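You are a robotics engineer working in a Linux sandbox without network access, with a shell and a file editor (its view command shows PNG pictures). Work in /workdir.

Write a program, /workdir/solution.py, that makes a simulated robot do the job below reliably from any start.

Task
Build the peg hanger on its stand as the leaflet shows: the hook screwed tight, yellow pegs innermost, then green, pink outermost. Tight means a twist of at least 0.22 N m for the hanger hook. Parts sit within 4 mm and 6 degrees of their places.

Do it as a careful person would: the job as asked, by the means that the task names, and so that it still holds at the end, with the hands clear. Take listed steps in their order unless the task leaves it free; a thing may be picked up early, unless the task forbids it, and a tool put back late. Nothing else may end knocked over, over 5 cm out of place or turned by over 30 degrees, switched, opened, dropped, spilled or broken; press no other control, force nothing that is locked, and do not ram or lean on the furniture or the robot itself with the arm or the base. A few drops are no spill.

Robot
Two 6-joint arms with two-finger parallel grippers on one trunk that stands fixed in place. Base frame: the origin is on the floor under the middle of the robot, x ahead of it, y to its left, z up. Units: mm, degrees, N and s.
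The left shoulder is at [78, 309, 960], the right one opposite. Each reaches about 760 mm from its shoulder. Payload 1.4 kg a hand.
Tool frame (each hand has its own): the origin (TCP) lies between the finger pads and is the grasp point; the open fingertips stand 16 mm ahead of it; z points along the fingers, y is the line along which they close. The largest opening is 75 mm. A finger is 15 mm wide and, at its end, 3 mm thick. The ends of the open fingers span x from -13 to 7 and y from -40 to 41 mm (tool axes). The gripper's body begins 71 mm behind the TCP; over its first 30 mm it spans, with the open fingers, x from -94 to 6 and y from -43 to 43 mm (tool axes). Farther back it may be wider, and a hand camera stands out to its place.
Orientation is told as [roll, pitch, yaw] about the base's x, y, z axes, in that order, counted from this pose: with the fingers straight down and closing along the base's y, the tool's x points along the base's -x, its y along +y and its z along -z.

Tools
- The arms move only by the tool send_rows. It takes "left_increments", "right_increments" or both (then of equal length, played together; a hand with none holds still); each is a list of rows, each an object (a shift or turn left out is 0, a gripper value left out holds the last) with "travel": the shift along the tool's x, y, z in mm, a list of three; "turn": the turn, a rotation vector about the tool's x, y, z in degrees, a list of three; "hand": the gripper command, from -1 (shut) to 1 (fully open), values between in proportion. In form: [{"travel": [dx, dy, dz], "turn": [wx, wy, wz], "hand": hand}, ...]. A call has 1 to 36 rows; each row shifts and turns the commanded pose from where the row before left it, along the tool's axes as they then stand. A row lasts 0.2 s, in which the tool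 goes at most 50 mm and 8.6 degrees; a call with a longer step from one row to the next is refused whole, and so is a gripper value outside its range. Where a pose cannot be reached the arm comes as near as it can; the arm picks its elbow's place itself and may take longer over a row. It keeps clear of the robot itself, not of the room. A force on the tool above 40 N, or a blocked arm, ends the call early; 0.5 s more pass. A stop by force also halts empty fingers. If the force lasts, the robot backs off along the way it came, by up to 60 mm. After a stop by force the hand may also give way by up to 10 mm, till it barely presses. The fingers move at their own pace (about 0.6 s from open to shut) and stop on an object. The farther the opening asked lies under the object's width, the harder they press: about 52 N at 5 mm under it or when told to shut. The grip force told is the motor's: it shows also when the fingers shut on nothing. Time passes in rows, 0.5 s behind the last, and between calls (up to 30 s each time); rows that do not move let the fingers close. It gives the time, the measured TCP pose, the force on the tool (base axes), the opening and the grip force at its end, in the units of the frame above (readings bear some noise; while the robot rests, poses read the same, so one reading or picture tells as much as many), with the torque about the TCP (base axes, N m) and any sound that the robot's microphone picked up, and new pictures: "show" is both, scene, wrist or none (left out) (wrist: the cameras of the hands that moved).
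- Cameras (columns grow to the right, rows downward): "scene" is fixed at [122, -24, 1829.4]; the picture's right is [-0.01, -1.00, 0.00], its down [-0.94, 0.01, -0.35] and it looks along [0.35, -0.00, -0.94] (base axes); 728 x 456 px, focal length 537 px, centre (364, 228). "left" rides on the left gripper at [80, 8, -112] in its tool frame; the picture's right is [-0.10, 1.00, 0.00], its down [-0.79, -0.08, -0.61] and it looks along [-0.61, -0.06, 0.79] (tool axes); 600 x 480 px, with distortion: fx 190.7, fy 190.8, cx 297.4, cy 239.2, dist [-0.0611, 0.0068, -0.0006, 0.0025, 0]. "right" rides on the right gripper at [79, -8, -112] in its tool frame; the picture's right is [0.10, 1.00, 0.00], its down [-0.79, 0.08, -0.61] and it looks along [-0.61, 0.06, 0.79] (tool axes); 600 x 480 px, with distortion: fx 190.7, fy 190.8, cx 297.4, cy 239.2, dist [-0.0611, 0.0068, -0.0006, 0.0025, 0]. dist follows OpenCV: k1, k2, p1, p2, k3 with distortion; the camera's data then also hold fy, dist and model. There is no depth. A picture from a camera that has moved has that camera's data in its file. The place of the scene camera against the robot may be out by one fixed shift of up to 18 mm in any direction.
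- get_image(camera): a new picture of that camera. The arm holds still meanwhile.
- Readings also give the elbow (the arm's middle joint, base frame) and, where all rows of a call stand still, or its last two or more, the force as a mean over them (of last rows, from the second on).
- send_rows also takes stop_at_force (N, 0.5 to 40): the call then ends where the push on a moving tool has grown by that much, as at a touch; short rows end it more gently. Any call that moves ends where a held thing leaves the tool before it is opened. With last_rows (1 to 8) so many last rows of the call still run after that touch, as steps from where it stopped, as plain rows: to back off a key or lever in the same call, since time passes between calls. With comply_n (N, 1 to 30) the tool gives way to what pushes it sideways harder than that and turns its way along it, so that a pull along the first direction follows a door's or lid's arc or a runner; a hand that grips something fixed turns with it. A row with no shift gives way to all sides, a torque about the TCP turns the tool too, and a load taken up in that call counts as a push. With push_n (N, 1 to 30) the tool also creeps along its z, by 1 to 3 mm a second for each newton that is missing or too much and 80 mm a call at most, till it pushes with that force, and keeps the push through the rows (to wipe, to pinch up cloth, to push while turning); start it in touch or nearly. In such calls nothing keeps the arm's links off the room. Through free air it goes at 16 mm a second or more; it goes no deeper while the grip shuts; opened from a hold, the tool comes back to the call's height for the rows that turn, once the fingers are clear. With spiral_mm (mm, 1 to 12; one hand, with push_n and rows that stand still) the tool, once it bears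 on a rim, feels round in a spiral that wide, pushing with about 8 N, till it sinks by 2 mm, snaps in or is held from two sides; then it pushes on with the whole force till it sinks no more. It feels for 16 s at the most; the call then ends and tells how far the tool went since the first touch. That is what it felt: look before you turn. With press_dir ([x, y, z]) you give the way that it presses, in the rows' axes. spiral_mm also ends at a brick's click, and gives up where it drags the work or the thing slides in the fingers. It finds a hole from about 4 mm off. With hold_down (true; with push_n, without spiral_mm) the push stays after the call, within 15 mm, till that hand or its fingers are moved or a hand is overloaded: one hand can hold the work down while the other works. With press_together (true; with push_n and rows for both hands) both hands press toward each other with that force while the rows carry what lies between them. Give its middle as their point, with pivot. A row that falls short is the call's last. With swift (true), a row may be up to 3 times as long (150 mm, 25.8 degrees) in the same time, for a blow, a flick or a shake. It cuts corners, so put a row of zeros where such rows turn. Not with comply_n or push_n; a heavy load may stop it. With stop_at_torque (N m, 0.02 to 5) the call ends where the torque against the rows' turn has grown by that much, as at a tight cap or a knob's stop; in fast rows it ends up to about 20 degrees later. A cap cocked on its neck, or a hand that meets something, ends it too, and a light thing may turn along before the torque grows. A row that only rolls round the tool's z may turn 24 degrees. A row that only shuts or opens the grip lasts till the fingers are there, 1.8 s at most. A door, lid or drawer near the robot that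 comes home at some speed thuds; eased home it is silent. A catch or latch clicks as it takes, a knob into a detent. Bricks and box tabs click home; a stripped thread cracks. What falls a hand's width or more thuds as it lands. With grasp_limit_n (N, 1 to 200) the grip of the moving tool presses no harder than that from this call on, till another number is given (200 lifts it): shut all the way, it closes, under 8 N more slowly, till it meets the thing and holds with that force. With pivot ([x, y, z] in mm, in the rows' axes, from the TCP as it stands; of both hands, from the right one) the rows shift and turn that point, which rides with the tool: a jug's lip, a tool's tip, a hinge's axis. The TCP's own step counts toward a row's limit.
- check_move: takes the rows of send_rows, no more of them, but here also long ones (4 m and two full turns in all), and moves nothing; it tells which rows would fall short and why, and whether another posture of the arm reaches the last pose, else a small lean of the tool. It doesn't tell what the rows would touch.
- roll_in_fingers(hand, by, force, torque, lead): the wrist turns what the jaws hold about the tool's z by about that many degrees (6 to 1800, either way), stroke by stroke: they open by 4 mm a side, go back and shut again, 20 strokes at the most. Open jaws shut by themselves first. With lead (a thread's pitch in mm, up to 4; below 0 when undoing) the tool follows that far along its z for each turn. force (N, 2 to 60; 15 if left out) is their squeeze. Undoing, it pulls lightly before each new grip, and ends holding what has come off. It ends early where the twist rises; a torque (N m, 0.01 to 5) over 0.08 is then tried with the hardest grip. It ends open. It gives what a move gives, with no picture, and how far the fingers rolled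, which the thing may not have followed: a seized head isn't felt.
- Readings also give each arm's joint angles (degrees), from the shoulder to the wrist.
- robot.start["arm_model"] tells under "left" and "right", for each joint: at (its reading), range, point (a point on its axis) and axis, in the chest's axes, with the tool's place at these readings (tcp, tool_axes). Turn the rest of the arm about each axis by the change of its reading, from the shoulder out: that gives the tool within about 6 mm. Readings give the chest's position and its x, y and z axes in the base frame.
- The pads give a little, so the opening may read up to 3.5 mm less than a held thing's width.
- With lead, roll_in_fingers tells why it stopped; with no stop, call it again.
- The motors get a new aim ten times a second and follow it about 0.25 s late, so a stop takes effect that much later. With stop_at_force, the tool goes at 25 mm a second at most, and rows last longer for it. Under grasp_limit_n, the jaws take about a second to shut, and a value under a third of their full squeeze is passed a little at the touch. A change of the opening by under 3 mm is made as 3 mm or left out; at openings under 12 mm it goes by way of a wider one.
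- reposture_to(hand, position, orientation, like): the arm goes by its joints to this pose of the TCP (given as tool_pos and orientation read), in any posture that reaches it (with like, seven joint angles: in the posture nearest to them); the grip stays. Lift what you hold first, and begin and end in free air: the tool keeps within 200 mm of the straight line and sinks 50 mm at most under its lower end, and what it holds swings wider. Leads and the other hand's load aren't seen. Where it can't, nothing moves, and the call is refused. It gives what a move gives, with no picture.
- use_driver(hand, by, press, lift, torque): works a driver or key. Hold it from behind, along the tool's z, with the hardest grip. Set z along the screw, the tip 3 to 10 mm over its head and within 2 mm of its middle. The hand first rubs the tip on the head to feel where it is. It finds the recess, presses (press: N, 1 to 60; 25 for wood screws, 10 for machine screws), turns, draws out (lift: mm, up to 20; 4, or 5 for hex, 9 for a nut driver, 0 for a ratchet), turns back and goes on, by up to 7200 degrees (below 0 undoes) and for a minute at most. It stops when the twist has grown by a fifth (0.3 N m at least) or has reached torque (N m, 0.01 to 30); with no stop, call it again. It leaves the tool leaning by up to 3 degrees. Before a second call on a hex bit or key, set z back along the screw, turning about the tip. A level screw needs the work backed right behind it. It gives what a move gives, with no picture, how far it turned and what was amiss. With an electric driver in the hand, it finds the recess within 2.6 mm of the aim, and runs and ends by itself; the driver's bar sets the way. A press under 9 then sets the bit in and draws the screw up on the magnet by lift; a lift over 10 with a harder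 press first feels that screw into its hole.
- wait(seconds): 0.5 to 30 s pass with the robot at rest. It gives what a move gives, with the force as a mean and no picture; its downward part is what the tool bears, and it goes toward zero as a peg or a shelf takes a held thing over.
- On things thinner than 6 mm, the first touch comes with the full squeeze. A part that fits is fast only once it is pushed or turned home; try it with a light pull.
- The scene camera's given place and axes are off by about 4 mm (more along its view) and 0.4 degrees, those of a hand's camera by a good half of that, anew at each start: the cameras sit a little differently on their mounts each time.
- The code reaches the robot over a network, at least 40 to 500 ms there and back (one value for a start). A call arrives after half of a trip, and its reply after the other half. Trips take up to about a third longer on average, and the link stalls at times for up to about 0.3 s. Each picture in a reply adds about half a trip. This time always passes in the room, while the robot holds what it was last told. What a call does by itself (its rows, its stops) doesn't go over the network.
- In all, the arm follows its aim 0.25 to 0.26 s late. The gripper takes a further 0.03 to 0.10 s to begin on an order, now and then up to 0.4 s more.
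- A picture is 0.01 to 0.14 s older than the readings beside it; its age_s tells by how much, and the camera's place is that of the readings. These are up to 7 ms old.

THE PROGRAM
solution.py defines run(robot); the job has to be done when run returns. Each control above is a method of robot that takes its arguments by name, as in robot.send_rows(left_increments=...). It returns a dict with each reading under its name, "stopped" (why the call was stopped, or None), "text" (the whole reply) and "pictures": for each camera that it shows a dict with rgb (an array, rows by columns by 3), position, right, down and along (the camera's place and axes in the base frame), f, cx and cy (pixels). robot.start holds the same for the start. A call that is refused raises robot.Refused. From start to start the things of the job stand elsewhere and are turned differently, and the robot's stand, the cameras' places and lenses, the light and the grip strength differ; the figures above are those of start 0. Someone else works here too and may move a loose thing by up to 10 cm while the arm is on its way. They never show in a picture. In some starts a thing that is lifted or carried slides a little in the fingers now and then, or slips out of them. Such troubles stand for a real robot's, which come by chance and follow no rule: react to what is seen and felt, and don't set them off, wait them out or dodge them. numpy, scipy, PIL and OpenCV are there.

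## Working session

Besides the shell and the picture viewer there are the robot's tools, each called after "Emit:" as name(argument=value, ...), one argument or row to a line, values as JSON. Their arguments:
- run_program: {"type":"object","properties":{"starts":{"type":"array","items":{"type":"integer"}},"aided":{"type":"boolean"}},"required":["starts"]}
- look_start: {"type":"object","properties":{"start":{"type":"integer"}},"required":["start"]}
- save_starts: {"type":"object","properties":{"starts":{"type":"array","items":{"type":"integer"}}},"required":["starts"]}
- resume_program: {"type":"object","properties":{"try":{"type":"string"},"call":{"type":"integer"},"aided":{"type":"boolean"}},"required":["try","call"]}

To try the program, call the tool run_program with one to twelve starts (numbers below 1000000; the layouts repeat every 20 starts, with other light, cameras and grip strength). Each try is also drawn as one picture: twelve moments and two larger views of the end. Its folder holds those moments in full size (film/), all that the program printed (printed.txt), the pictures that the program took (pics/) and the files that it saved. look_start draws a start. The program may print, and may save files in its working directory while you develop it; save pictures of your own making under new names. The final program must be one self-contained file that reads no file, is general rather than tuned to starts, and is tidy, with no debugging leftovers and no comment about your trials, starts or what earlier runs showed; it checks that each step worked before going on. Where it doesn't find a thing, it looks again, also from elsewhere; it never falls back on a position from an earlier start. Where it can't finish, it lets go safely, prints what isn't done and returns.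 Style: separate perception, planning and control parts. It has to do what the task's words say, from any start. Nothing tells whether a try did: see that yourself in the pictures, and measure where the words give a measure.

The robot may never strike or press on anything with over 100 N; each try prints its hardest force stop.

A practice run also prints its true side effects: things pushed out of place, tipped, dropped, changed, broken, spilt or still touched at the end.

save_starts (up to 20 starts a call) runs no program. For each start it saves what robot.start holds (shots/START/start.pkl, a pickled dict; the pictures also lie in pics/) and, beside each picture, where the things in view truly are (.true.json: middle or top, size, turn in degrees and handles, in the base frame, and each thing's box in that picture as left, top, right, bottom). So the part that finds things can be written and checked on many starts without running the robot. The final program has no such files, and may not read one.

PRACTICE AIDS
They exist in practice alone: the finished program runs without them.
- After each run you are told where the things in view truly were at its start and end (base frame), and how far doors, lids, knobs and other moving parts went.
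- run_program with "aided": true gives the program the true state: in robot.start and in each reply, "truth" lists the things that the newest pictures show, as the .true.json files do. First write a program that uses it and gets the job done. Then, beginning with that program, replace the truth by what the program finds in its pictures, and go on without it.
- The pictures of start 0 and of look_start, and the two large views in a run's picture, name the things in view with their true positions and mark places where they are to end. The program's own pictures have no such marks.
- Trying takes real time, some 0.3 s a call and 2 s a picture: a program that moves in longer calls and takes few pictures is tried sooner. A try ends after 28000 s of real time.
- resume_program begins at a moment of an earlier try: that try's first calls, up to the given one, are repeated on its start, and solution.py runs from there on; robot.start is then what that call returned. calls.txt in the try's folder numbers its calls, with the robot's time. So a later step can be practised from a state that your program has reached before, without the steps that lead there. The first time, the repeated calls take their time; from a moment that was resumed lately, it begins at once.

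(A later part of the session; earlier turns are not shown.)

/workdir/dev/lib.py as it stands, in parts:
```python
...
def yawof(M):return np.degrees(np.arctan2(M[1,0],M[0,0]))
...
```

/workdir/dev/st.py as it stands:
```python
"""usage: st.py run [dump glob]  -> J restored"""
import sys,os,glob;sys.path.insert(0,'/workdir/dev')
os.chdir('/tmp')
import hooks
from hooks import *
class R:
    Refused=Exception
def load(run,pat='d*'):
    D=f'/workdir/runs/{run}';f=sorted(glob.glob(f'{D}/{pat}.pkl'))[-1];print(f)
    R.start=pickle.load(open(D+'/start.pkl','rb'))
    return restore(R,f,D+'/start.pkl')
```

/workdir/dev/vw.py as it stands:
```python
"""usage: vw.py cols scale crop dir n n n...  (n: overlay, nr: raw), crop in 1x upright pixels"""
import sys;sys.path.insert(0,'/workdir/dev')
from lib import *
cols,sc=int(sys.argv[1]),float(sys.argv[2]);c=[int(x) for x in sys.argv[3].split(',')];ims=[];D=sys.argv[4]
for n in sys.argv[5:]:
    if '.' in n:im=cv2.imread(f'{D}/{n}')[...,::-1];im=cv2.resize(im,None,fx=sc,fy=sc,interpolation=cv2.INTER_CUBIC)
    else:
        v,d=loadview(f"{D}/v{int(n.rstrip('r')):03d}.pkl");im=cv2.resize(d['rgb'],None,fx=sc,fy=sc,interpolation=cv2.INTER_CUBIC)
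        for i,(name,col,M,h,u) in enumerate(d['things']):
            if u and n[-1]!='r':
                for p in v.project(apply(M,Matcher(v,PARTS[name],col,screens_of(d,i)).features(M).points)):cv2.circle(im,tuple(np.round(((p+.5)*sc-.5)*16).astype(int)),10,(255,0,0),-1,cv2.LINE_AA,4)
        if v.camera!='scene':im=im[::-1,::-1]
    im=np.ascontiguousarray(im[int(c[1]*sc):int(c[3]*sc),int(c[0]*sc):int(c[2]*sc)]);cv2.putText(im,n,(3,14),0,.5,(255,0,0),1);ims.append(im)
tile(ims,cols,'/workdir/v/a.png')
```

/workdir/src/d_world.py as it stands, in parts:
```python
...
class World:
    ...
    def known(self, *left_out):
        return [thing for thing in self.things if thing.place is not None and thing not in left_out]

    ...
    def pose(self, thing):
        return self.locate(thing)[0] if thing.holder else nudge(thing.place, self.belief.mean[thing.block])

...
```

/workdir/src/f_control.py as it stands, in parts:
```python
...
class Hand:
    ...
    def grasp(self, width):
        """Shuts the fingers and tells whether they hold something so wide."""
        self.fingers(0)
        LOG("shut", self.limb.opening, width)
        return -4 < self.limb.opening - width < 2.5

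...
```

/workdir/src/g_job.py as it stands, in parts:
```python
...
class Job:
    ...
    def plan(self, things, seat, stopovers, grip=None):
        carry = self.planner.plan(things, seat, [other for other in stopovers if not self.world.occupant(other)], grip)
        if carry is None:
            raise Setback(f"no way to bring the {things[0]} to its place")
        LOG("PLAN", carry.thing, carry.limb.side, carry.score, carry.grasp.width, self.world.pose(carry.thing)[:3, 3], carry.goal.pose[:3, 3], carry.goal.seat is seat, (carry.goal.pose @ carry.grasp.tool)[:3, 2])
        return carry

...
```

Emit:
run_program(
  starts=[53,54,55,56,58,59,61,62,63,64,65,77],
)

```text
start 53: the program ran to its end; ended at 1361 s after 429 calls; force stops 0; side effects: none; picture: runs/027_start53/film.png
truly, at the start (base frame, mm): hanger hub middle [691.0, 239.0, 765.0], turned -93.0 degrees; hanger arm middle [400.0, 203.0, 761.0], turned -74.0 degrees; hanger arm middle [448.0, 217.0, 761.0], turned -74.0 degrees; hanger arm middle [496.0, 231.0, 761.0], turned -74.0 degrees; hanger arm middle [544.0, 245.0, 761.0], turned -74.0 degrees; hanging peg middle [510.0, -369.0, 797.0], turned -90.0 degrees; hanging peg middle [460.0, -231.0, 797.0], turned -90.0 degrees; hanging peg middle [460.0, -369.0, 797.0], turned -90.0 degrees; hanging peg middle [560.0, -369.0, 797.0], turned -90.0 degrees; hanging peg middle [460.0, -323.0, 797.0], turned -90.0 degrees; hanging peg middle [510.0, -277.0, 797.0], turned -90.0 degrees; hanging peg middle [560.0, -231.0, 797.0], turned -90.0 degrees; hanging peg middle [510.0, -231.0, 797.0], turned -90.0 degrees; hanging peg middle [560.0, -277.0, 797.0], turned -90.0 degrees; hanging peg middle [560.0, -323.0,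 797.0], turned -90.0 degrees; hanging peg middle [460.0, -277.0, 797.0], turned -90.0 degrees
truly, at the end (base frame, mm): hanger hub middle [535.0, 0.0, 850.0], turned -137.0 degrees; hanger arm middle [599.0, 60.0, 848.0], turned 43.0 degrees; hanger arm middle [470.0, -60.0, 848.0], turned -137.0 degrees; hanger arm middle [474.0, 64.0, 848.0], turned 134.0 degrees; hanger arm middle [595.0, -64.0, 848.0], turned -47.0 degrees; hanging peg middle [510.0, -369.0, 797.0], turned -90.0 degrees; hanging peg middle [460.0, -231.0, 797.0], turned -90.0 degrees; hanging peg middle [460.0, -369.0, 797.0], turned -90.0 degrees; hanging peg middle [560.0, -369.0, 797.0], turned -90.0 degrees; hanging peg middle [460.0, -323.0, 797.0], turned -90.0 degrees; hanging peg middle [510.0, -277.0, 797.0], turned -90.0 degrees; hanging peg middle [560.0, -231.0, 797.0], turned -90.0 degrees; hanging peg middle [510.0, -231.0, 797.0], turned -90.0 degrees; hanging peg middle [560.0, -277.0, 797.0], turned -90.0 degrees; hanging peg middle [560.0, -323.0, 797.0], turned -90.0 degrees; hanging peg middle [460.0, -277.0, 797.0], turned -90.0 degrees
Cannot hang the yellow pegs: no way to bring the yellow peg to its place.
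Not done: hang the yellow pegs
Not done: hang the green pegs
Not done: hang the pink pegs
Not done: check the hanger

start 54: the program ran to its end; ended at 2136 s after 809 calls; force stops 0; side effects: none; picture: runs/027_start54/film.png
truly, at the start (base frame, mm): hanger hub middle [695.0, 260.0, 765.0], turned -82.0 degrees; hanger arm middle [384.0, 160.0, 761.0], turned -67.0 degrees; hanger arm middle [430.0, 180.0, 761.0], turned -67.0 degrees; hanger arm middle [477.0, 199.0, 761.0], turned -67.0 degrees; hanger arm middle [523.0, 218.0, 761.0], turned -67.0 degrees; hanging peg middle [510.0, -369.0, 797.0], turned -90.0 degrees; hanging peg middle [460.0, -231.0, 797.0], turned -90.0 degrees; hanging peg middle [460.0, -369.0, 797.0], turned -90.0 degrees; hanging peg middle [560.0, -369.0, 797.0], turned -90.0 degrees; hanging peg middle [460.0, -323.0, 797.0], turned -90.0 degrees; hanging peg middle [510.0, -277.0, 797.0], turned -90.0 degrees; hanging peg middle [560.0, -231.0, 797.0], turned -90.0 degrees; hanging peg middle [510.0, -231.0, 797.0], turned -90.0 degrees; hanging peg middle [560.0, -277.0, 797.0], turned -90.0 degrees; hanging peg middle [560.0, -323.0, 797.0], turned -90.0 degrees; hanging peg middle [460.0, -277.0, 797.0], turned -90.0 degrees
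truly, at the end (base frame, mm): hanger hub middle [535.0, 0.0, 850.0], turned -134.0 degrees; hanger arm middle [597.0, 62.0, 848.0], turned 45.0 degrees; hanger arm middle [597.0, -62.0, 848.0], turned -45.0 degrees; hanger arm middle [473.0, -63.0, 848.0], turned -135.0 degrees; hanger arm middle [472.0, 61.0, 848.0], turned 136.0 degrees; hanging peg middle [583.0, -49.0, 830.0], turned -105.0 degrees; hanging peg middle [584.0, 48.0, 830.0], turned -94.0 degrees; hanging peg middle [486.0, -49.0, 830.0], turned -89.0 degrees; hanging peg middle [486.0, 47.0, 830.0], turned -55.0 degrees; hanging peg middle [459.0, -77.0, 830.0], turned -88.0 degrees; hanging peg middle [458.0, 75.0, 830.0], turned -89.0 degrees; hanging peg middle [612.0, -77.0, 830.0], turned -105.0 degrees; hanging peg middle [612.0, 76.0, 830.0], turned -105.0 degrees; hanging peg middle [640.0, -105.0, 830.0], turned -123.0 degrees; hanging peg middle [429.0, 103.0, 830.0], turned -77.0 degrees; hanging peg middle [640.0, 105.0, 830.0], turned -92.0 degrees

start 55: the program ran to its end; ended at 2001 s after 741 calls; force stops 0; side effects: none; picture: runs/027_start55/film.png
truly, at the start (base frame, mm): hanger hub middle [660.0, 101.0, 765.0], turned -94.0 degrees; hanger arm middle [416.0, 307.0, 761.0], turned -103.0 degrees; hanger arm middle [465.0, 295.0, 761.0], turned -103.0 degrees; hanger arm middle [514.0, 284.0, 761.0], turned -103.0 degrees; hanger arm middle [562.0, 273.0, 761.0], turned -103.0 degrees; hanging peg middle [510.0, -369.0, 797.0], turned -90.0 degrees; hanging peg middle [460.0, -231.0, 797.0], turned -90.0 degrees; hanging peg middle [460.0, -369.0, 797.0], turned -90.0 degrees; hanging peg middle [560.0, -369.0, 797.0], turned -90.0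 degrees; hanging peg middle [460.0, -323.0, 797.0], turned -90.0 degrees; hanging peg middle [510.0, -277.0, 797.0], turned -90.0 degrees; hanging peg middle [560.0, -231.0, 797.0], turned -90.0 degrees; hanging peg middle [510.0, -231.0, 797.0], turned -90.0 degrees; hanging peg middle [560.0, -277.0, 797.0], turned -90.0 degrees; hanging peg middle [560.0, -323.0, 797.0], turned -90.0 degrees; hanging peg middle [460.0, -277.0, 797.0], turned -90.0 degrees
truly, at the end (base frame, mm): hanger hub middle [535.0, 0.0, 850.0], turned -135.0 degrees; hanger arm middle [472.0, 62.0, 848.0], turned 135.0 degrees; hanger arm middle [597.0, 62.0, 848.0], turned 45.0 degrees; hanger arm middle [596.0, -63.0, 848.0], turned -45.0 degrees; hanger arm middle [472.0, -62.0, 848.0], turned -135.0 degrees; hanging peg middle [583.0, -49.0, 830.0], turned -87.0 degrees; hanging peg middle [583.0, 48.0, 830.0], turned -90.0 degrees; hanging peg middle [487.0, 49.0, 830.0], turned -120.0 degrees; hanging peg middle [486.0, -48.0, 830.0], turned -27.0 degrees; hanging peg middle [611.0, -77.0, 830.0], turned 13.0 degrees; hanging peg middle [458.0, 76.0, 830.0], turned -13.0 degrees; hanging peg middle [458.0, -76.0, 830.0], turned -44.0 degrees; hanging peg middle [612.0, 77.0, 830.0], turned -105.0 degrees; hanging peg middle [429.0, 105.0, 830.0], turned -76.0 degrees; hanging peg middle [429.0, -104.0, 830.0], turned -47.0 degrees; hanging peg middle [639.0, 105.0, 830.0], turned -105.0 degrees

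start 56: the program ran to its end; ended at 2713 s after 987 calls; force stops 0; side effects: none; picture: runs/027_start56/film.png
truly, at the start (base frame, mm): hanger hub middle [549.0, 135.0, 765.0], turned -90.0 degrees; hanger arm middle [404.0, 348.0, 761.0], turned -110.0 degrees; hanger arm middle [451.0, 331.0, 761.0], turned -110.0 degrees; hanger arm middle [499.0, 315.0, 761.0], turned -110.0 degrees; hanger arm middle [546.0, 298.0, 761.0], turned -110.0 degrees; hanging peg middle [510.0, -369.0, 797.0], turned -90.0 degrees; hanging peg middle [460.0, -231.0, 797.0], turned -90.0 degrees; hanging peg middle [460.0, -369.0, 797.0], turned -90.0 degrees; hanging peg middle [560.0, -369.0, 797.0], turned -90.0 degrees; hanging peg middle [460.0, -323.0, 797.0], turned -90.0 degrees; hanging peg middle [510.0, -277.0, 797.0], turned -90.0 degrees; hanging peg middle [560.0, -231.0, 797.0], turned -90.0 degrees; hanging peg middle [510.0, -231.0, 797.0], turned -90.0 degrees; hanging peg middle [560.0, -277.0, 797.0], turned -90.0 degrees; hanging peg middle [560.0, -323.0, 797.0], turned -90.0 degrees; hanging peg middle [460.0, -277.0, 797.0], turned -90.0 degrees
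truly, at the end (base frame, mm): hanger hub middle [535.0, 0.0, 850.0], turned -134.0 degrees; hanger arm middle [596.0, -63.0, 848.0], turned -47.0 degrees; hanger arm middle [473.0, -62.0, 848.0], turned -134.0 degrees; hanger arm middle [472.0, 61.0, 848.0], turned 136.0 degrees; hanger arm middle [597.0, 63.0, 848.0], turned 46.0 degrees; hanging peg middle [581.0, -48.0, 830.0], turned -37.0 degrees; hanging peg middle [583.0, 48.0, 830.0], turned -87.0 degrees; hanging peg middle [486.0, 48.0, 830.0], turned 6.0 degrees; hanging peg middle [488.0, -48.0, 830.0], turned -110.0 degrees; hanging peg middle [458.0, 75.0, 830.0], turned 0.0 degrees; hanging peg middle [460.0, -76.0, 830.0], turned -60.0 degrees; hanging peg middle [609.0, -78.0, 830.0], turned -107.0 degrees; hanging peg middle [612.0, 77.0, 830.0], turned -101.0 degrees; hanging peg middle [637.0, -107.0, 830.0], turned -141.0 degrees; hanging peg middle [428.0, 104.0, 830.0], turned -78.0 degrees; hanging peg middle [639.0, 106.0, 830.0], turned -87.0 degrees

start 58: the program ran to its end; ended at 1090 s after 332 calls; force stops 0; side effects: none; picture: runs/027_start58/film.png
truly, at the start (base frame, mm): hanger hub middle [626.0, 252.0, 765.0], turned -76.0 degrees; hanger arm middle [393.0, 287.0, 761.0], turned -108.0 degrees; hanger arm middle [440.0, 271.0, 761.0], turned -108.0 degrees; hanger arm middle [488.0, 255.0, 761.0], turned -108.0 degrees; hanger arm middle [535.0, 240.0, 761.0], turned -108.0 degrees; hanging peg middle [510.0, -369.0, 797.0], turned -90.0 degrees; hanging peg middle [460.0, -231.0, 797.0], turned -90.0 degrees; hanging peg middle [460.0, -369.0, 797.0], turned -90.0 degrees; hanging peg middle [560.0, -369.0, 797.0], turned -90.0 degrees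; hanging peg middle [460.0, -323.0, 797.0], turned -90.0 degrees; hanging peg middle [510.0, -277.0, 797.0], turned -90.0 degrees; hanging peg middle [560.0, -231.0, 797.0], turned -90.0 degrees; hanging peg middle [510.0, -231.0, 797.0], turned -90.0 degrees; hanging peg middle [560.0, -277.0, 797.0], turned -90.0 degrees; hanging peg middle [560.0, -323.0, 797.0], turned -90.0 degrees; hanging peg middle [460.0, -277.0, 797.0], turned -90.0 degrees
truly, at the end (base frame, mm): hanger hub middle [535.0, 0.0, 850.0], turned -136.0 degrees; hanger arm middle [597.0, -63.0, 846.0], turned -46.0 degrees; hanger arm middle [598.0, 62.0, 846.0], turned 44.0 degrees; hanger arm middle [474.0, 63.0, 846.0], turned 134.0 degrees; hanger arm middle [472.0, -61.0, 846.0], turned -136.0 degrees; hanging peg middle [510.0, -369.0, 797.0], turned -90.0 degrees; hanging peg middle [460.0, -231.0, 797.0], turned -90.0 degrees; hanging peg middle [460.0, -369.0, 797.0], turned -90.0 degrees; hanging peg middle [560.0, -369.0, 797.0], turned -90.0 degrees; hanging peg middle [460.0, -323.0, 797.0], turned -90.0 degrees; hanging peg middle [510.0, -277.0, 797.0], turned -90.0 degrees; hanging peg middle [560.0, -231.0, 797.0], turned -90.0 degrees; hanging peg middle [510.0, -231.0, 797.0], turned -90.0 degrees; hanging peg middle [560.0, -277.0, 797.0], turned -90.0 degrees; hanging peg middle [560.0, -323.0, 797.0], turned -90.0 degrees; hanging peg middle [460.0, -277.0, 797.0], turned -90.0 degrees
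Cannot put the hook on the hub: the white hook is not where it was.
Not done: put the hook on the hub
Not done: screw the hook tight
Not done: hang the yellow pegs
Not done: hang the green pegs
Not done: hang the pink pegs

start 59: the program ran to its end; ended at 2299 s after 770 calls; force stops 0; side effects: none; picture: runs/027_start59/film.png
truly, at the start (base frame, mm): hanger hub middle [692.0, 205.0, 765.0], turned -109.0 degrees; hanger arm middle [409.0, 189.0, 761.0], turned -51.0 degrees; hanger arm middle [448.0, 220.0, 761.0], turned -51.0 degrees; hanger arm middle [486.0, 252.0, 761.0], turned -51.0 degrees; hanger arm middle [525.0, 284.0, 761.0], turned -51.0 degrees; hanging peg middle [510.0, -369.0, 797.0], turned -90.0 degrees; hanging peg middle [460.0, -231.0, 797.0], turned -90.0 degrees; hanging peg middle [460.0, -369.0, 797.0], turned -90.0 degrees; hanging peg middle [560.0, -369.0, 797.0], turned -90.0 degrees; hanging peg middle [460.0, -323.0, 797.0], turned -90.0 degrees; hanging peg middle [510.0, -277.0, 797.0], turned -90.0 degrees; hanging peg middle [560.0, -231.0, 797.0], turned -90.0 degrees; hanging peg middle [510.0, -231.0, 797.0], turned -90.0 degrees; hanging peg middle [560.0, -277.0, 797.0], turned -90.0 degrees; hanging peg middle [560.0, -323.0, 797.0], turned -90.0 degrees; hanging peg middle [460.0, -277.0, 797.0], turned -90.0 degrees
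truly, at the end (base frame, mm): hanger hub middle [535.0, 0.0, 850.0], turned -133.0 degrees; hanger arm middle [596.0, 63.0, 848.0], turned 46.0 degrees; hanger arm middle [598.0, -61.0, 848.0], turned -44.0 degrees; hanger arm middle [474.0, -64.0, 848.0], turned -133.0 degrees; hanger arm middle [471.0, 60.0, 848.0], turned 137.0 degrees; hanging peg middle [584.0, -47.0, 830.0], turned -91.0 degrees; hanging peg middle [582.0, 49.0, 830.0], turned -88.0 degrees; hanging peg middle [486.0, 46.0, 830.0], turned -90.0 degrees; hanging peg middle [487.0, -49.0, 830.0], turned -125.0 degrees; hanging peg middle [457.0, 74.0, 830.0], turned -101.0 degrees; hanging peg middle [613.0, -75.0, 830.0], turned -77.0 degrees; hanging peg middle [461.0, -78.0, 830.0], turned -34.0 degrees; hanging peg middle [610.0, 77.0, 830.0], turned -132.0 degrees; hanging peg middle [640.0, -103.0, 830.0], turned -40.0 degrees; hanging peg middle [427.0, 101.0, 830.0], turned -27.0 degrees; hanging peg middle [637.0, 107.0, 830.0], turned -102.0 degrees

start 61: the program ran to its end; ended at 2026 s after 758 calls; force stops 0; side effects: none; picture: runs/027_start61/film.png
truly, at the start (base frame, mm): hanger hub middle [725.0, 240.0, 765.0], turned -89.0 degrees; hanger arm middle [396.0, 242.0, 761.0], turned -86.0 degrees; hanger arm middle [446.0, 246.0, 761.0], turned -86.0 degrees; hanger arm middle [496.0, 250.0, 761.0], turned -86.0 degrees; hanger arm middle [545.0, 254.0, 761.0], turned -86.0 degrees; hanging peg middle [510.0, -369.0, 797.0], turned -90.0 degrees; hanging peg middle [460.0, -231.0, 797.0], turned -90.0 degrees; hanging peg middle [460.0, -369.0, 797.0], turned -90.0 degrees; hanging peg middle [560.0, -369.0, 797.0], turned -90.0 degrees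; hanging peg middle [460.0, -323.0, 797.0], turned -90.0 degrees; hanging peg middle [510.0, -277.0, 797.0], turned -90.0 degrees; hanging peg middle [560.0, -231.0, 797.0], turned -90.0 degrees; hanging peg middle [510.0, -231.0, 797.0], turned -90.0 degrees; hanging peg middle [560.0, -277.0, 797.0], turned -90.0 degrees; hanging peg middle [560.0, -323.0, 797.0], turned -90.0 degrees; hanging peg middle [460.0, -277.0, 797.0], turned -90.0 degrees
truly, at the end (base frame, mm): hanger hub middle [535.0, 0.0, 850.0], turned -134.0 degrees; hanger arm middle [471.0, 61.0, 848.0], turned 136.0 degrees; hanger arm middle [599.0, -60.0, 848.0], turned -43.0 degrees; hanger arm middle [596.0, 63.0, 848.0], turned 46.0 degrees; hanger arm middle [474.0, -64.0, 848.0], turned -133.0 degrees; hanging peg middle [585.0, -47.0, 830.0], turned -60.0 degrees; hanging peg middle [583.0, 49.0, 830.0], turned -88.0 degrees; hanging peg middle [486.0, 46.0, 830.0], turned -75.0 degrees; hanging peg middle [488.0, -50.0, 830.0], turned -104.0 degrees; hanging peg middle [460.0, -78.0, 830.0], turned -43.0 degrees; hanging peg middle [614.0, -74.0, 830.0], turned -89.0 degrees; hanging peg middle [457.0, 74.0, 830.0], turned -44.0 degrees; hanging peg middle [609.0, 78.0, 830.0], turned -129.0 degrees; hanging peg middle [428.0, 103.0, 830.0], turned -43.0 degrees; hanging peg middle [432.0, -108.0, 830.0], turned -58.0 degrees; hanging peg middle [637.0, 107.0, 830.0], turned -103.0 degrees

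start 62: the program ran to its end; ended at 2009 s after 738 calls; force stops 0; side effects: none; picture: runs/027_start62/film.png
truly, at the start (base frame, mm): hanger hub middle [744.0, 202.0, 765.0], turned -117.0 degrees; hanger arm middle [415.0, 226.0, 761.0], turned -90.0 degrees; hanger arm middle [465.0, 226.0, 761.0], turned -90.0 degrees; hanger arm middle [515.0, 226.0, 761.0], turned -90.0 degrees; hanger arm middle [565.0, 226.0, 761.0], turned -90.0 degrees; hanging peg middle [510.0, -369.0, 797.0], turned -90.0 degrees; hanging peg middle [460.0, -231.0, 797.0], turned -90.0 degrees; hanging peg middle [460.0, -369.0, 797.0], turned -90.0 degrees; hanging peg middle [560.0, -369.0, 797.0], turned -90.0 degrees; hanging peg middle [460.0, -323.0, 797.0], turned -90.0 degrees; hanging peg middle [510.0, -277.0, 797.0], turned -90.0 degrees; hanging peg middle [560.0, -231.0, 797.0], turned -90.0 degrees; hanging peg middle [510.0, -231.0, 797.0], turned -90.0 degrees; hanging peg middle [560.0, -277.0, 797.0], turned -90.0 degrees; hanging peg middle [560.0, -323.0, 797.0], turned -90.0 degrees; hanging peg middle [460.0, -277.0, 797.0], turned -90.0 degrees
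truly, at the end (base frame, mm): hanger hub middle [535.0, 0.0, 850.0], turned -135.0 degrees; hanger arm middle [472.0, -62.0, 848.0], turned -135.0 degrees; hanger arm middle [597.0, 62.0, 848.0], turned 45.0 degrees; hanger arm middle [597.0, -62.0, 848.0], turned -45.0 degrees; hanger arm middle [472.0, 62.0, 848.0], turned 135.0 degrees; hanging peg middle [486.0, -48.0, 830.0], turned -98.0 degrees; hanging peg middle [582.0, 48.0, 830.0], turned -93.0 degrees; hanging peg middle [486.0, 48.0, 830.0], turned -108.0 degrees; hanging peg middle [584.0, -48.0, 830.0], turned -89.0 degrees; hanging peg middle [611.0, -76.0, 830.0], turned -60.0 degrees; hanging peg middle [459.0, 76.0, 830.0], turned -59.0 degrees; hanging peg middle [458.0, -76.0, 830.0], turned -45.0 degrees; hanging peg middle [611.0, 76.0, 830.0], turned -133.0 degrees; hanging peg middle [429.0, 105.0, 830.0], turned -106.0 degrees; hanging peg middle [429.0, -105.0, 830.0], turned -45.0 degrees; hanging peg middle [639.0, 104.0, 830.0], turned -91.0 degrees

start 63: the program ran to its end; ended at 2539 s after 863 calls; force stops 0; side effects: none; picture: runs/027_start63/film.png
truly, at the start (base frame, mm): hanger hub middle [666.0, 200.0, 765.0], turned -71.0 degrees; hanger arm middle [395.0, 251.0, 761.0], turned -81.0 degrees; hanger arm middle [444.0, 259.0, 761.0], turned -81.0 degrees; hanger arm middle [494.0, 266.0, 761.0], turned -81.0 degrees; hanger arm middle [543.0, 274.0, 761.0], turned -81.0 degrees; hanging peg middle [510.0, -369.0, 797.0], turned -90.0 degrees; hanging peg middle [460.0, -231.0, 797.0], turned -90.0 degrees; hanging peg middle [460.0, -369.0, 797.0], turned -90.0 degrees; hanging peg middle [560.0, -369.0, 797.0], turned -90.0 degrees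; hanging peg middle [460.0, -323.0, 797.0], turned -90.0 degrees; hanging peg middle [510.0, -277.0, 797.0], turned -90.0 degrees; hanging peg middle [560.0, -231.0, 797.0], turned -90.0 degrees; hanging peg middle [510.0, -231.0, 797.0], turned -90.0 degrees; hanging peg middle [560.0, -277.0, 797.0], turned -90.0 degrees; hanging peg middle [560.0, -323.0, 797.0], turned -90.0 degrees; hanging peg middle [460.0, -277.0, 797.0], turned -90.0 degrees
truly, at the end (base frame, mm): hanger hub middle [535.0, 0.0, 850.0], turned -135.0 degrees; hanger arm middle [473.0, 62.0, 848.0], turned 135.0 degrees; hanger arm middle [598.0, 61.0, 848.0], turned 44.0 degrees; hanger arm middle [597.0, -63.0, 848.0], turned -45.0 degrees; hanger arm middle [472.0, -62.0, 848.0], turned -135.0 degrees; hanging peg middle [584.0, -48.0, 830.0], turned -93.0 degrees; hanging peg middle [584.0, 48.0, 830.0], turned -89.0 degrees; hanging peg middle [488.0, 48.0, 830.0], turned -119.0 degrees; hanging peg middle [486.0, -48.0, 830.0], turned -48.0 degrees; hanging peg middle [611.0, -77.0, 830.0], turned -28.0 degrees; hanging peg middle [459.0, 76.0, 830.0], turned -63.0 degrees; hanging peg middle [457.0, -76.0, 830.0], turned -89.0 degrees; hanging peg middle [612.0, 75.0, 830.0], turned -121.0 degrees; hanging peg middle [430.0, -105.0, 830.0], turned -44.0 degrees; hanging peg middle [430.0, 104.0, 830.0], turned -42.0 degrees; hanging peg middle [641.0, 103.0, 830.0], turned -109.0 degrees

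start 64: the program ran to its end; ended at 2061 s after 742 calls; force stops 0; side effects: none; picture: runs/027_start64/film.png
truly, at the start (base frame, mm): hanger hub middle [689.0, 192.0, 765.0], turned -118.0 degrees; hanger arm middle [410.0, 333.0, 761.0], turned -123.0 degrees; hanger arm middle [452.0, 305.0, 761.0], turned -123.0 degrees; hanger arm middle [494.0, 278.0, 761.0], turned -123.0 degrees; hanger arm middle [535.0, 251.0, 761.0], turned -123.0 degrees; hanging peg middle [510.0, -369.0, 797.0], turned -90.0 degrees; hanging peg middle [460.0, -231.0, 797.0], turned -90.0 degrees; hanging peg middle [460.0, -369.0, 797.0], turned -90.0 degrees; hanging peg middle [560.0, -369.0, 797.0], turned -90.0 degrees; hanging peg middle [460.0, -323.0, 797.0], turned -90.0 degrees; hanging peg middle [510.0, -277.0, 797.0], turned -90.0 degrees; hanging peg middle [560.0, -231.0, 797.0], turned -90.0 degrees; hanging peg middle [510.0, -231.0, 797.0], turned -90.0 degrees; hanging peg middle [560.0, -277.0, 797.0], turned -90.0 degrees; hanging peg middle [560.0, -323.0, 797.0], turned -90.0 degrees; hanging peg middle [460.0, -277.0, 797.0], turned -90.0 degrees
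truly, at the end (base frame, mm): hanger hub middle [535.0, 0.0, 850.0], turned -134.0 degrees; hanger arm middle [598.0, -61.0, 848.0], turned -44.0 degrees; hanger arm middle [471.0, 61.0, 848.0], turned 136.0 degrees; hanger arm middle [596.0, 64.0, 848.0], turned 46.0 degrees; hanger arm middle [474.0, -63.0, 848.0], turned -134.0 degrees; hanging peg middle [487.0, -49.0, 830.0], turned -106.0 degrees; hanging peg middle [582.0, 49.0, 830.0], turned -88.0 degrees; hanging peg middle [486.0, 47.0, 830.0], turned -104.0 degrees; hanging peg middle [584.0, -48.0, 830.0], turned -85.0 degrees; hanging peg middle [613.0, -75.0, 830.0], turned 14.0 degrees; hanging peg middle [460.0, -78.0, 830.0], turned -70.0 degrees; hanging peg middle [457.0, 74.0, 830.0], turned -103.0 degrees; hanging peg middle [610.0, 78.0, 830.0], turned -115.0 degrees; hanging peg middle [428.0, 102.0, 830.0], turned -117.0 degrees; hanging peg middle [641.0, -103.0, 830.0], turned -103.0 degrees; hanging peg middle [638.0, 107.0, 830.0], turned -105.0 degrees

start 65: the program ran to its end; ended at 2258 s after 801 calls; force stops 0; side effects: none; picture: runs/027_start65/film.png
truly, at the start (base frame, mm): hanger hub middle [651.0, 237.0, 765.0], turned -115.0 degrees; hanger arm middle [398.0, 186.0, 761.0], turned -54.0 degrees; hanger arm middle [438.0, 216.0, 761.0], turned -54.0 degrees; hanger arm middle [479.0, 245.0, 761.0], turned -54.0 degrees; hanger arm middle [519.0, 275.0, 761.0], turned -54.0 degrees; hanging peg middle [510.0, -369.0, 797.0], turned -90.0 degrees; hanging peg middle [460.0, -231.0, 797.0], turned -90.0 degrees; hanging peg middle [460.0, -369.0, 797.0], turned -90.0 degrees; hanging peg middle [560.0, -369.0, 797.0], turned -90.0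 degrees; hanging peg middle [460.0, -323.0, 797.0], turned -90.0 degrees; hanging peg middle [510.0, -277.0, 797.0], turned -90.0 degrees; hanging peg middle [560.0, -231.0, 797.0], turned -90.0 degrees; hanging peg middle [510.0, -231.0, 797.0], turned -90.0 degrees; hanging peg middle [560.0, -277.0, 797.0], turned -90.0 degrees; hanging peg middle [560.0, -323.0, 797.0], turned -90.0 degrees; hanging peg middle [460.0, -277.0, 797.0], turned -90.0 degrees
truly, at the end (base frame, mm): hanger hub middle [535.0, 0.0, 850.0], turned -135.0 degrees; hanger arm middle [472.0, -62.0, 848.0], turned -136.0 degrees; hanger arm middle [597.0, 62.0, 848.0], turned 45.0 degrees; hanger arm middle [471.0, 61.0, 848.0], turned 136.0 degrees; hanger arm middle [595.0, -63.0, 848.0], turned -46.0 degrees; hanging peg middle [582.0, -49.0, 830.0], turned -73.0 degrees; hanging peg middle [583.0, 49.0, 830.0], turned -89.0 degrees; hanging peg middle [485.0, 47.0, 830.0], turned -103.0 degrees; hanging peg middle [486.0, -48.0, 830.0], turned -121.0 degrees; hanging peg middle [457.0, 75.0, 830.0], turned -78.0 degrees; hanging peg middle [457.0, -75.0, 830.0], turned -45.0 degrees; hanging peg middle [609.0, -78.0, 830.0], turned -46.0 degrees; hanging peg middle [611.0, 76.0, 830.0], turned -133.0 degrees; hanging peg middle [637.0, -106.0, 830.0], turned -149.0 degrees; hanging peg middle [427.0, 103.0, 830.0], turned -121.0 degrees; hanging peg middle [638.0, 105.0, 830.0], turned -76.0 degrees

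start 77: the program ran to its end; ended at 2055 s after 771 calls; force stops 0; side effects: none; picture: runs/027_start77/film.png
truly, at the start (base frame, mm): hanger hub middle [782.0, 181.0, 765.0], turned -89.0 degrees; hanger arm middle [372.0, 231.0, 761.0], turned -111.0 degrees; hanger arm middle [418.0, 213.0, 761.0], turned -111.0 degrees; hanger arm middle [465.0, 195.0, 761.0], turned -111.0 degrees; hanger arm middle [512.0, 177.0, 761.0], turned -111.0 degrees; hanging peg middle [510.0, -369.0, 797.0], turned -90.0 degrees; hanging peg middle [460.0, -231.0, 797.0], turned -90.0 degrees; hanging peg middle [460.0, -369.0, 797.0], turned -90.0 degrees; hanging peg middle [560.0, -369.0, 797.0], turned -90.0 degrees; hanging peg middle [460.0, -323.0, 797.0], turned -90.0 degrees; hanging peg middle [510.0, -277.0, 797.0], turned -90.0 degrees; hanging peg middle [560.0, -231.0, 797.0], turned -90.0 degrees; hanging peg middle [510.0, -231.0, 797.0], turned -90.0 degrees; hanging peg middle [560.0, -277.0, 797.0], turned -90.0 degrees; hanging peg middle [560.0, -323.0, 797.0], turned -90.0 degrees; hanging peg middle [460.0, -277.0, 797.0], turned -90.0 degrees
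truly, at the end (base frame, mm): hanger hub middle [535.0, 0.0, 850.0], turned -134.0 degrees; hanger arm middle [596.0, 63.0, 848.0], turned 46.0 degrees; hanger arm middle [471.0, 61.0, 848.0], turned 136.0 degrees; hanger arm middle [473.0, -63.0, 848.0], turned -134.0 degrees; hanger arm middle [597.0, -62.0, 848.0], turned -45.0 degrees; hanging peg middle [584.0, -48.0, 830.0], turned -117.0 degrees; hanging peg middle [582.0, 49.0, 830.0], turned -89.0 degrees; hanging peg middle [486.0, 48.0, 830.0], turned -78.0 degrees; hanging peg middle [487.0, -49.0, 830.0], turned -71.0 degrees; hanging peg middle [459.0, -77.0, 830.0], turned -44.0 degrees; hanging peg middle [612.0, -76.0, 830.0], turned -53.0 degrees; hanging peg middle [456.0, 74.0, 830.0], turned -60.0 degrees; hanging peg middle [609.0, 78.0, 830.0], turned -117.0 degrees; hanging peg middle [641.0, -104.0, 830.0], turned -66.0 degrees; hanging peg middle [432.0, -107.0, 830.0], turned -94.0 degrees; hanging peg middle [638.0, 106.0, 830.0], turned -88.0 degrees
```

```bash
cd /workdir; for s in 53 54 55 56 58 59 61 62 63 64 65 77; do echo "== $s"; grep -E "SETBACK|FIND|FOUND|JUDGE.*False" runs/027_start$s/log.txt | cut -c1-130 | awk '{k=$0; sub(/^\[[0-9]+\] /,"",k); if(k!=p)print; p=k}' | head -9; done
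```

```text
== 53
[393] SETBACK the blue arm does not go in
[446] JUDGE blue arm [0.83 0.71 6.37] 2.85 False
[1319] SETBACK no way to bring the yellow peg to its place
== 54
[1556] JUDGE green peg [ 9.44 -2.1   0.7 ] 3.40 False
== 55
== 56
[438] SETBACK the blue arm does not go in
[560] FIND ['blue arm']
[589] FOUND blue arm [ 447.36 -507.66  759.48] [-0.14 -0.    0.99] -27.61 
[1923] JUDGE green peg [ 3.47 -3.72 -0.18] 1.72 False
[2076] SETBACK the green peg does not come out
[2396] JUDGE pink peg [ 2.04 -3.62  0.22] 1.36 False
== 58
[86] SETBACK the white hub is not where it was
[91] FIND ['white hub']
[108] FOUND white hub [627.78 249.24 740.  ] [ 0. -0.  1.] 101.95 
[124] SETBACK the white hub is not where it was
[129] FIND ['white hub']
[145] FOUND white hub [628.69 250.47 739.96] [0. 0. 1.] 17.20 
[728] SETBACK the white hook is not where it was
[733] FIND ['white hook']
[741] FOUND white hook [756.22 315.64 739.99] [0. 0. 1.] -73.38 
== 59
[1665] JUDGE green peg [ 1.48 -3.88  0.29] 2.46 False
== 61
[1431] JUDGE green peg [ 2.48 -5.62 -0.57] 2.66 False
== 62
== 63
[264] JUDGE blue arm [-1.65  4.07  3.42] 12.90 False
[580] SETBACK the white hook has moved
[1846] JUDGE green peg [ 5.88 -4.33  0.75] 1.18 False
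[2200] JUDGE pink peg [ 2.93 -3.57  0.26] 0.43 False
== 64
[1476] JUDGE green peg [ 6.39 -5.17  0.53] 2.08 False
== 65
[258] SETBACK the arm does not reach that far
[544] FOUND white hook [723.4  378.13 739.98] [0. 0. 1.] -119.80 
[544] SETBACK the white hook is not where it was
== 77
[72] FOUND white hub [773.45 177.25 739.93] [0. 0. 1.] 1.40 
[72] SETBACK the white hub is not where it was
[83] FIND ['white hub']
[92] FOUND white hub [772.44 175.38 740.  ] [0. 0. 1.] 0.97 
[1472] JUDGE green peg [ 2.69 -3.94  0.32] 2.33 False
```

```bash
cd /workdir && grep -n -B22 -m1 SETBACK runs/027_start58/log.txt | cut -c1-200; export PYTHONPATH=$PYTHONPATH:/workdir/dev; python3 - <<'E'
from st import *
J=load('027_start53','d0*yellow*');W=J.world
for t in W.known():
    P=W.pose(t);print(t,P[:3,3],P[2,:3],round(yawof(P)),bool(t.seat),t.home)
E
```

```text
29-   see #2 | stand 0.92/1.0/116 5.2 X5 | rack 0.81/0.9/297 2.7 X2 | peg 0.78/0.7/69 0.8 X1 | peg 0.92/0.7/69 0.5 X0 | peg 0.94/0.3/24 0.3 X0 | peg 0.76/0.2/14 0.3 X0 | peg 0.70/0.7/64 0.4 X1 | peg 0
30-[33]   miss right [ 1.78 -1.5  -0.05 -0.08 -0.16  0.01] [0.19 0.26 0.07] [ -8.64  15.66  97.23  47.76  65.61 -58.77]
31-   see #3 | stand 0.90/0.6/43 9.8 X3 | rack 0.81/0.9/434 0.7 X1 | peg 0.77/0.4/58 1.4 X2 | peg 0.77/0.2/24 0.8 X1 | peg 0.59/0.3/42 0.5 X4 | peg 0.77/0.3/35 0.7 X5 | peg 0.60/0.2/31 1.3 X8 | peg - 
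32-[41]   miss right [-0.4   1.01  2.55  0.29 -0.25  0.16] [0.06 0.06 0.02] [ 33.78   4.85 121.86  11.09 102.58  10.85]
33-   see #4 | stand 0.91/1.0/122 6.3 X4 | leaflet 0.96/0.5/132 10.1 X4 | rack 0.87/0.6/338 1.4 X1 | arm 0.73/1.0/91 1.1 X1 | peg 0.78/0.8/122 0.1 X1 | peg 0.74/0.2/40 0.7 X1 | peg - | peg 0.65/0.7/12
34-[52]   miss right [-0.59  0.01  0.78 -0.25 -0.17  0.1 ] [ 0.39 -0.06  0.51] [-55.   5.  95.  80.  90.   0.]
35-[58]   miss left [ 1.65  0.44 -0.3  -0.34 -0.21  0.14] [-0. -0.  0.] [ 11.25 -12.32 123.78  33.45  96.46   9.26]
36-   see #5 | stand 0.90/1.0/114 36.9 X7 | hub 0.58/1.0/56 9.7 X3 | arm 0.84/1.0/164 3.1 X3 | arm 0.70/1.0/140 2.0 X1 | arm 0.86/1.0/256 2.9 X2 | arm 0.87/1.0/201 1.0 X1
37-[63]   miss left [ 0.52  0.73 -0.42 -0.07 -0.24  0.18] [ 0.28  0.08 -0.05] [ -9.72  21.64  94.86  50.43  65.76 -57.12]
38-   see #6 | stand 0.89/0.5/37 15.2 X8 | hub 0.72/1.0/72 2.9 X1 | hook 0.74/1.0/101 1.9 X1 | arm 0.79/1.0/185 2.2 X4 | arm 0.69/1.0/160 0.3 X0 | arm 0.83/1.0/259 2.9 X4 | arm 0.84/1.0/215 0.8 X1
39-[70]   miss left [-1.03 -0.95  1.47 -0.19 -0.13 -0.26] [ 0.13  0.04 -0.03] [ 31.8    7.76 121.05  16.11 101.91  12.2 ]
40-   see #7 | stand 0.91/0.9/114 7.8 X7 | hub 0.74/0.9/58 0.7 X1 | arm 0.79/1.0/242 0.8 X1 | arm 0.76/1.0/193 0.8 X0 | arm 0.96/0.4/168 1.3 X4 | arm 0.86/1.0/326 0.4 X1 | peg 0.82/0.3/21 0.7 X1 | peg
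41-[75]   miss left [ 0.57 -0.52  0.54 -0.08 -0.12 -0.19] [-0.04 -0.04  0.06] [33.36 50.68 61.51 36.65 98.58 10.42]
42-   see #8 | stand 0.77/1.0/254 3.0 X5
43-[75] STAND [533.57  -5.74 739.88] 46.58
44-[80]   miss left [ 4.28 -0.7   5.94 -0.58 -0.97  0.01] [ 0.26 -0.3   0.33] [ 29.42  52.3   57.74  40.4   76.5  -21.96]
45-   see #9 | stand 0.81/1.0/251 0.6 X2
46-[80] STAND [533.71  -5.69 739.89] 42.75
47-[80] DUMP d0022_put_the_hub_on_the_stand_1 call 22 real 74 cpu 17
48-[80] PLAN white hub left -1.44 52 [627.24 245.47 739.97] [534.06  -5.73 825.39] True [ 0.34 -0.37 -0.87]
49-[86]   miss left [ 2.38  0.8   5.04 -0.2  -0.71  0.07] [0.01 0.   0.01] [  7.42  56.3   62.    36.25 101.28  17.17]
50-   see #10 | hub 0.52/1.0/127 2.3 X1 | arm 0.89/0.9/509 2.4 X3 | arm 0.91/0.2/123 0.5 X5
51:[86] SETBACK the white hub is not where it was
/workdir/runs/027_start53/d0426_hang_the_yellow_pegs_9.pkl
white leaflet [809.6  -52.24 775.14] [ 0.79 -0.03  0.61] -157 False False
wood rack [ 490.82 -303.01  740.32] [0.01 0.01 1.  ] 180 False False
wood stand [518.25  -3.32 740.15] [0.01 0.   1.  ] 44 False False
white hub [519.98  -3.51 825.68] [ 0.01 -0.01  1.  ] 43 True True
white hook [519.65  -3.54 862.71] [-0.01 -0.    1.  ] 155 True False
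wood rails [456.58 219.55 739.91] [-0.  0.  1.] -74 False False
blue arm [584.75  56.64 862.12] [-0.03 -0.03  1.  ] 42 True True
blue arm [458.08  60.72 860.56] [-0.04 -0.01  1.  ] 133 True True
blue arm [453.7  -63.31 860.41] [-0.04  0.01  1.  ] -137 True True
blue arm [579.48 -68.22 862.29] [-0.03 -0.    1.  ] -47 True True
yellow peg [ 541.37 -371.39  843.37] [0.02 0.02 1.  ] 180 True True
yellow peg [ 491.27 -371.03  843.69] [0.02 0.02 1.  ] 179 True True
yellow peg [ 442.16 -233.18  843.56] [0.01 0.01 1.  ] 179 True True
yellow peg [ 441.23 -370.82  844.24] [0.01 0.01 1.  ] 178 True True
green peg [ 542.43 -233.52  842.73] [0.02 0.01 1.  ] 179 True True
green peg [ 492.32 -233.27  843.28] [0.   0.02 1.  ] 180 True True
green peg [ 492.08 -279.09  843.46] [-0.    0.02  1.  ] 179 True True
green peg [ 441.74 -325.    843.96] [0.02 0.01 1.  ] 178 True True
pink peg [ 542.04 -279.62  842.94] [0.02 0.02 1.  ] 178 True True
pink peg [ 541.84 -325.59  843.23] [0.02 0.02 1.  ] 180 True True
pink peg [ 491.62 -325.06  843.71] [0.01 0.02 1.  ] 179 True True
pink peg [ 442.05 -278.99  843.7 ] [0.01 0.01 1.  ] 179 True True
```

```bash
cd /workdir && grep -E "hook 0|PLAN white hook|FOUND|SETBACK" runs/027_start58/log.txt | sed -n '/\[728\]/,$p' | cut -c1-170 | head -14; grep -B4 -m1 "white hook is not" runs/027_start58/log.txt | cut -c1-200;  export PYTHONPATH=$PYTHONPATH:/workdir/dev; n=$(grep -B1 -m1 "white hook is not" runs/027_start58/log.txt | head -1 | sed 's/.*#\([0-9]*\).*/\1/'); python3 dev/vw.py 2 2 150,130,450,400 runs/027_start58 10r 10 ${n}r $n
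```

```text
[728] SETBACK the white hook is not where it was
[741] FOUND white hook [756.22 315.64 739.99] [0. 0. 1.] -73.38 
[741] PLAN white hook left -3.71 44 [756.22 315.64 739.99] [533.91  -4.95 874.97] True [ 0.84  0.2  -0.51]
   see #92 | hook 0.55/1.0/232 3.1 X2
[752] SETBACK the white hook is not where it was
[765] FOUND white hook [756.2  315.67 739.99] [0. 0. 1.] -73.35 
[765] PLAN white hook left -3.71 44 [756.2  315.67 739.99] [533.91  -4.95 874.98] True [ 0.84  0.2  -0.51]
   see #94 | hook 0.50/1.0/229 3.0 X3
[776] SETBACK the white hook is not where it was
[790] FOUND white hook [756.22 315.68 739.99] [0. 0. 1.] -72.75 
[790] PLAN white hook left -3.87 44 [756.22 315.68 739.99] [533.91  -4.95 874.98] True [ 0.84  0.2  -0.51]
   see #96 | hook 0.56/1.0/215 3.8 X3
   see #97 | hook 0.55/1.0/239 5.3 X13
   see #98 | hook 0.54/1.0/242 4.0 X9
[720] DUMP d0239_put_the_hook_on_the_hub_1 call 239 real 414 cpu 75
[720] PLAN white hook left -4.00 44 [756.59 315.97 739.97] [533.92  -4.95 874.97] True [ 0.84  0.2  -0.51]
[728]   miss left [ 0.42  0.3   8.09  0.18 -0.6   0.04] [ 0.   -0.01  0.05] [  3.09  64.95  55.56   4.34 109.2    9.98]
   see #90 | hook 0.53/1.0/222 3.4 X3
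[728] SETBACK the white hook is not where it was
```

View /workdir/v/a.png

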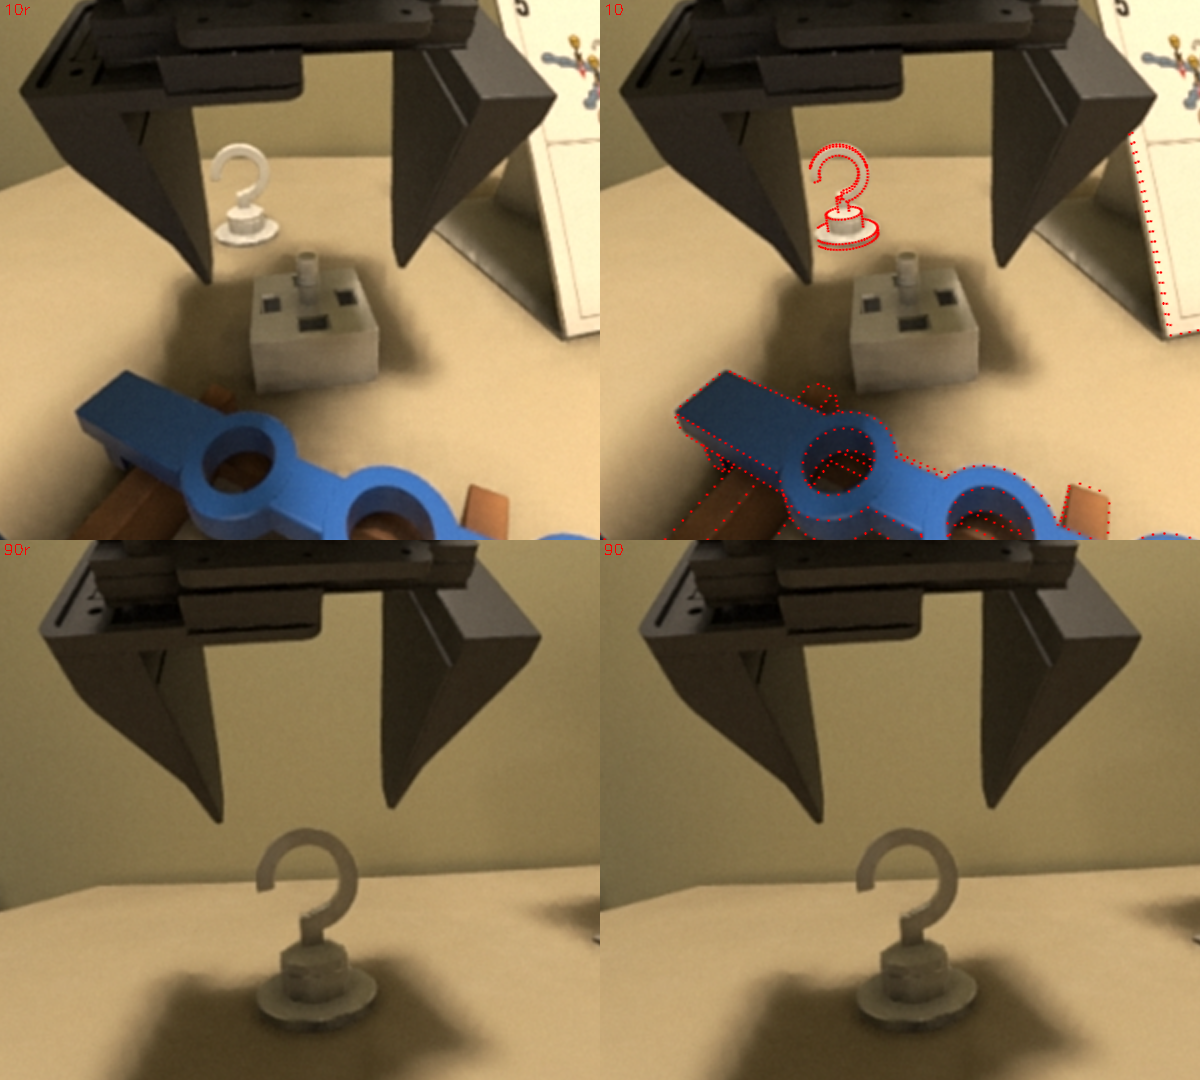

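```bash
cd /workdir && export PYTHONPATH=$PYTHONPATH:/workdir/dev; cat > /tmp/t1.py <<'E'
from st import *
for run in ('027_start53','027_start54'):
    J=load(run,'d0*yellow_pegs_1');W=J.world
    print('stand',W.pose(J.stand)[:3,3],'hook yaw',yawof(W.pose(J.hook)))
    for k,l in W.limbs.items():print(k,W.belief.mean[l.offsets],W.belief.mean[l.footing])
    pegs=[p for p in J.pegs if p.colour=='yellow']
    for s in J.rings['yellow']:
        t0=time.time();c=J.planner.plan(pegs,s,[]);P=W.pose(s.base)@s.poses[0]
        print(P[:3,3],c and (c.limb.side,round(float(c.score),1),c.goal.seat is s,(c.goal.pose@c.grasp.tool)[:3,2]),round(time.time()-t0))
E
python3 /tmp/t1.py; grep -h "PLAN yellow" runs/027_start5[4569]/log.txt | cut -c1-130
```

```text
/workdir/runs/027_start53/d0426_hang_the_yellow_pegs_1.pkl
stand [518.25  -3.32 740.15] hook yaw 155.0672367782199
left [-0.06  0.92 -1.22  4.59 -1.33 -1.15] [-0.18 -0.55 -0.36 -0.04 -0.87  0.  ]
right [-0.48 -0.25  1.3   4.46  0.37 -2.04] [ 5.1   2.18  4.41 -0.32 -1.19  0.  ]
[570.01  43.65 875.83] None 10
[471.34  46.57 874.63] ('right', -1.8, True, array([ 0.39,  0.32, -0.86])) 0
[467.86 -50.06 874.48] ('right', -1.6, True, array([ 0.22,  0.31, -0.93])) 0
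[566.06 -53.94 876.07] ('right', -2.1, True, array([ 0.55,  0.32, -0.77])) 0
/workdir/runs/027_start54/d0431_hang_the_yellow_pegs_1.pkl
stand [533.47   2.01 739.84] hook yaw -110.12684543388966
left [ 0.35  0.43 -0.18  0.98  1.62  0.03] [ 2.31 -1.21  1.82 -0.2  -1.03  0.  ]
right [ 0.25 -0.04  0.23  0.69  1.12 -0.26] [ 1.33  3.85  0.79 -0.   -0.51  0.  ]
[587.87  49.25 873.69] ('left', -2.7, True, array([ 0.53, -0.62, -0.58])) 0
[583.57 -49.02 873.01] ('right', -2.2, True, array([ 0.47,  0.51, -0.72])) 0
[484.8  -44.81 875.47] ('right', -1.6, True, array([ 0.42,  0.12, -0.9 ])) 0
[488.62  52.16 876.62] ('right', -1.9, True, array([ 0.51,  0.26, -0.82])) 0
[1180] PLAN yellow peg left -2.75 22.20 [ 458.21 -228.09  843.19] [587.87  49.25 873.69] True [ 0.53 -0.62 -0.58]
[1245] PLAN yellow peg right -1.60 22.20 [ 458.79 -366.57  843.76] [485.   -48.33 874.19] True [ 0.46  0.02 -0.89]
[1315] PLAN yellow peg right -2.21 22.20 [ 507.47 -367.38  843.03] [583.44 -46.39 876.15] True [ 0.48  0.51 -0.71]
[1398] PLAN yellow peg right -1.88 22.20 [ 557.23 -368.36  842.88] [483.89  47.58 876.36] True [ 0.49  0.3  -0.82]
[1095] PLAN yellow peg left -2.92 22.20 [ 454.67 -231.33  843.13] [581.2   48.17 872.84] True [ 0.53 -0.63 -0.57]
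[1170] PLAN yellow peg right -1.60 22.20 [ 555.22 -369.46  843.  ] [481.71 -51.5  876.76] True [ 0.28  0.5  -0.82]
[1241] PLAN yellow peg right -2.16 22.20 [ 503.9  -369.25  843.29] [578.17 -48.18 876.05] True [ 0.48  0.52 -0.71]
[1303] PLAN yellow peg right -1.84 22.20 [ 454.05 -370.    843.12] [478.72  46.71 876.13] True [ 0.5   0.3  -0.81]
[1530] PLAN yellow peg left -2.97 22.20 [ 455.26 -231.35  842.73] [579.65  45.51 875.73] True [ 0.55 -0.62 -0.56]
[1597] PLAN yellow peg right -2.13 22.20 [ 505.88 -369.62  842.65] [576.43 -50.27 876.03] True [ 0.55  0.32 -0.77]
[1681] PLAN yellow peg right -1.82 22.20 [ 455.35 -370.16  842.89] [478.27  46.19 876.01] True [ 0.49  0.32 -0.81]
[1744] PLAN yellow peg right -1.62 22.20 [ 555.66 -369.43  842.24] [480.93 -49.53 875.77] True [ 0.41  0.11 -0.91]
[1255] PLAN yellow peg left -2.80 22.20 [ 462.23 -231.1   843.32] [592.16  46.47 874.88] True [ 0.54 -0.62 -0.58]
[1339] PLAN yellow peg right -2.20 22.20 [ 512.   -369.74  843.13] [587.94 -49.93 876.63] True [ 0.49  0.51 -0.71]
[1415] PLAN yellow peg right -1.83 22.20 [ 461.04 -370.34  843.56] [489.81  46.9  876.11] True [ 0.5   0.29 -0.82]
[1487] PLAN yellow peg right -1.60 22.20 [ 560.96 -371.58  843.02] [490.96 -51.94 875.9 ] True [ 0.51  0.01 -0.86]
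```

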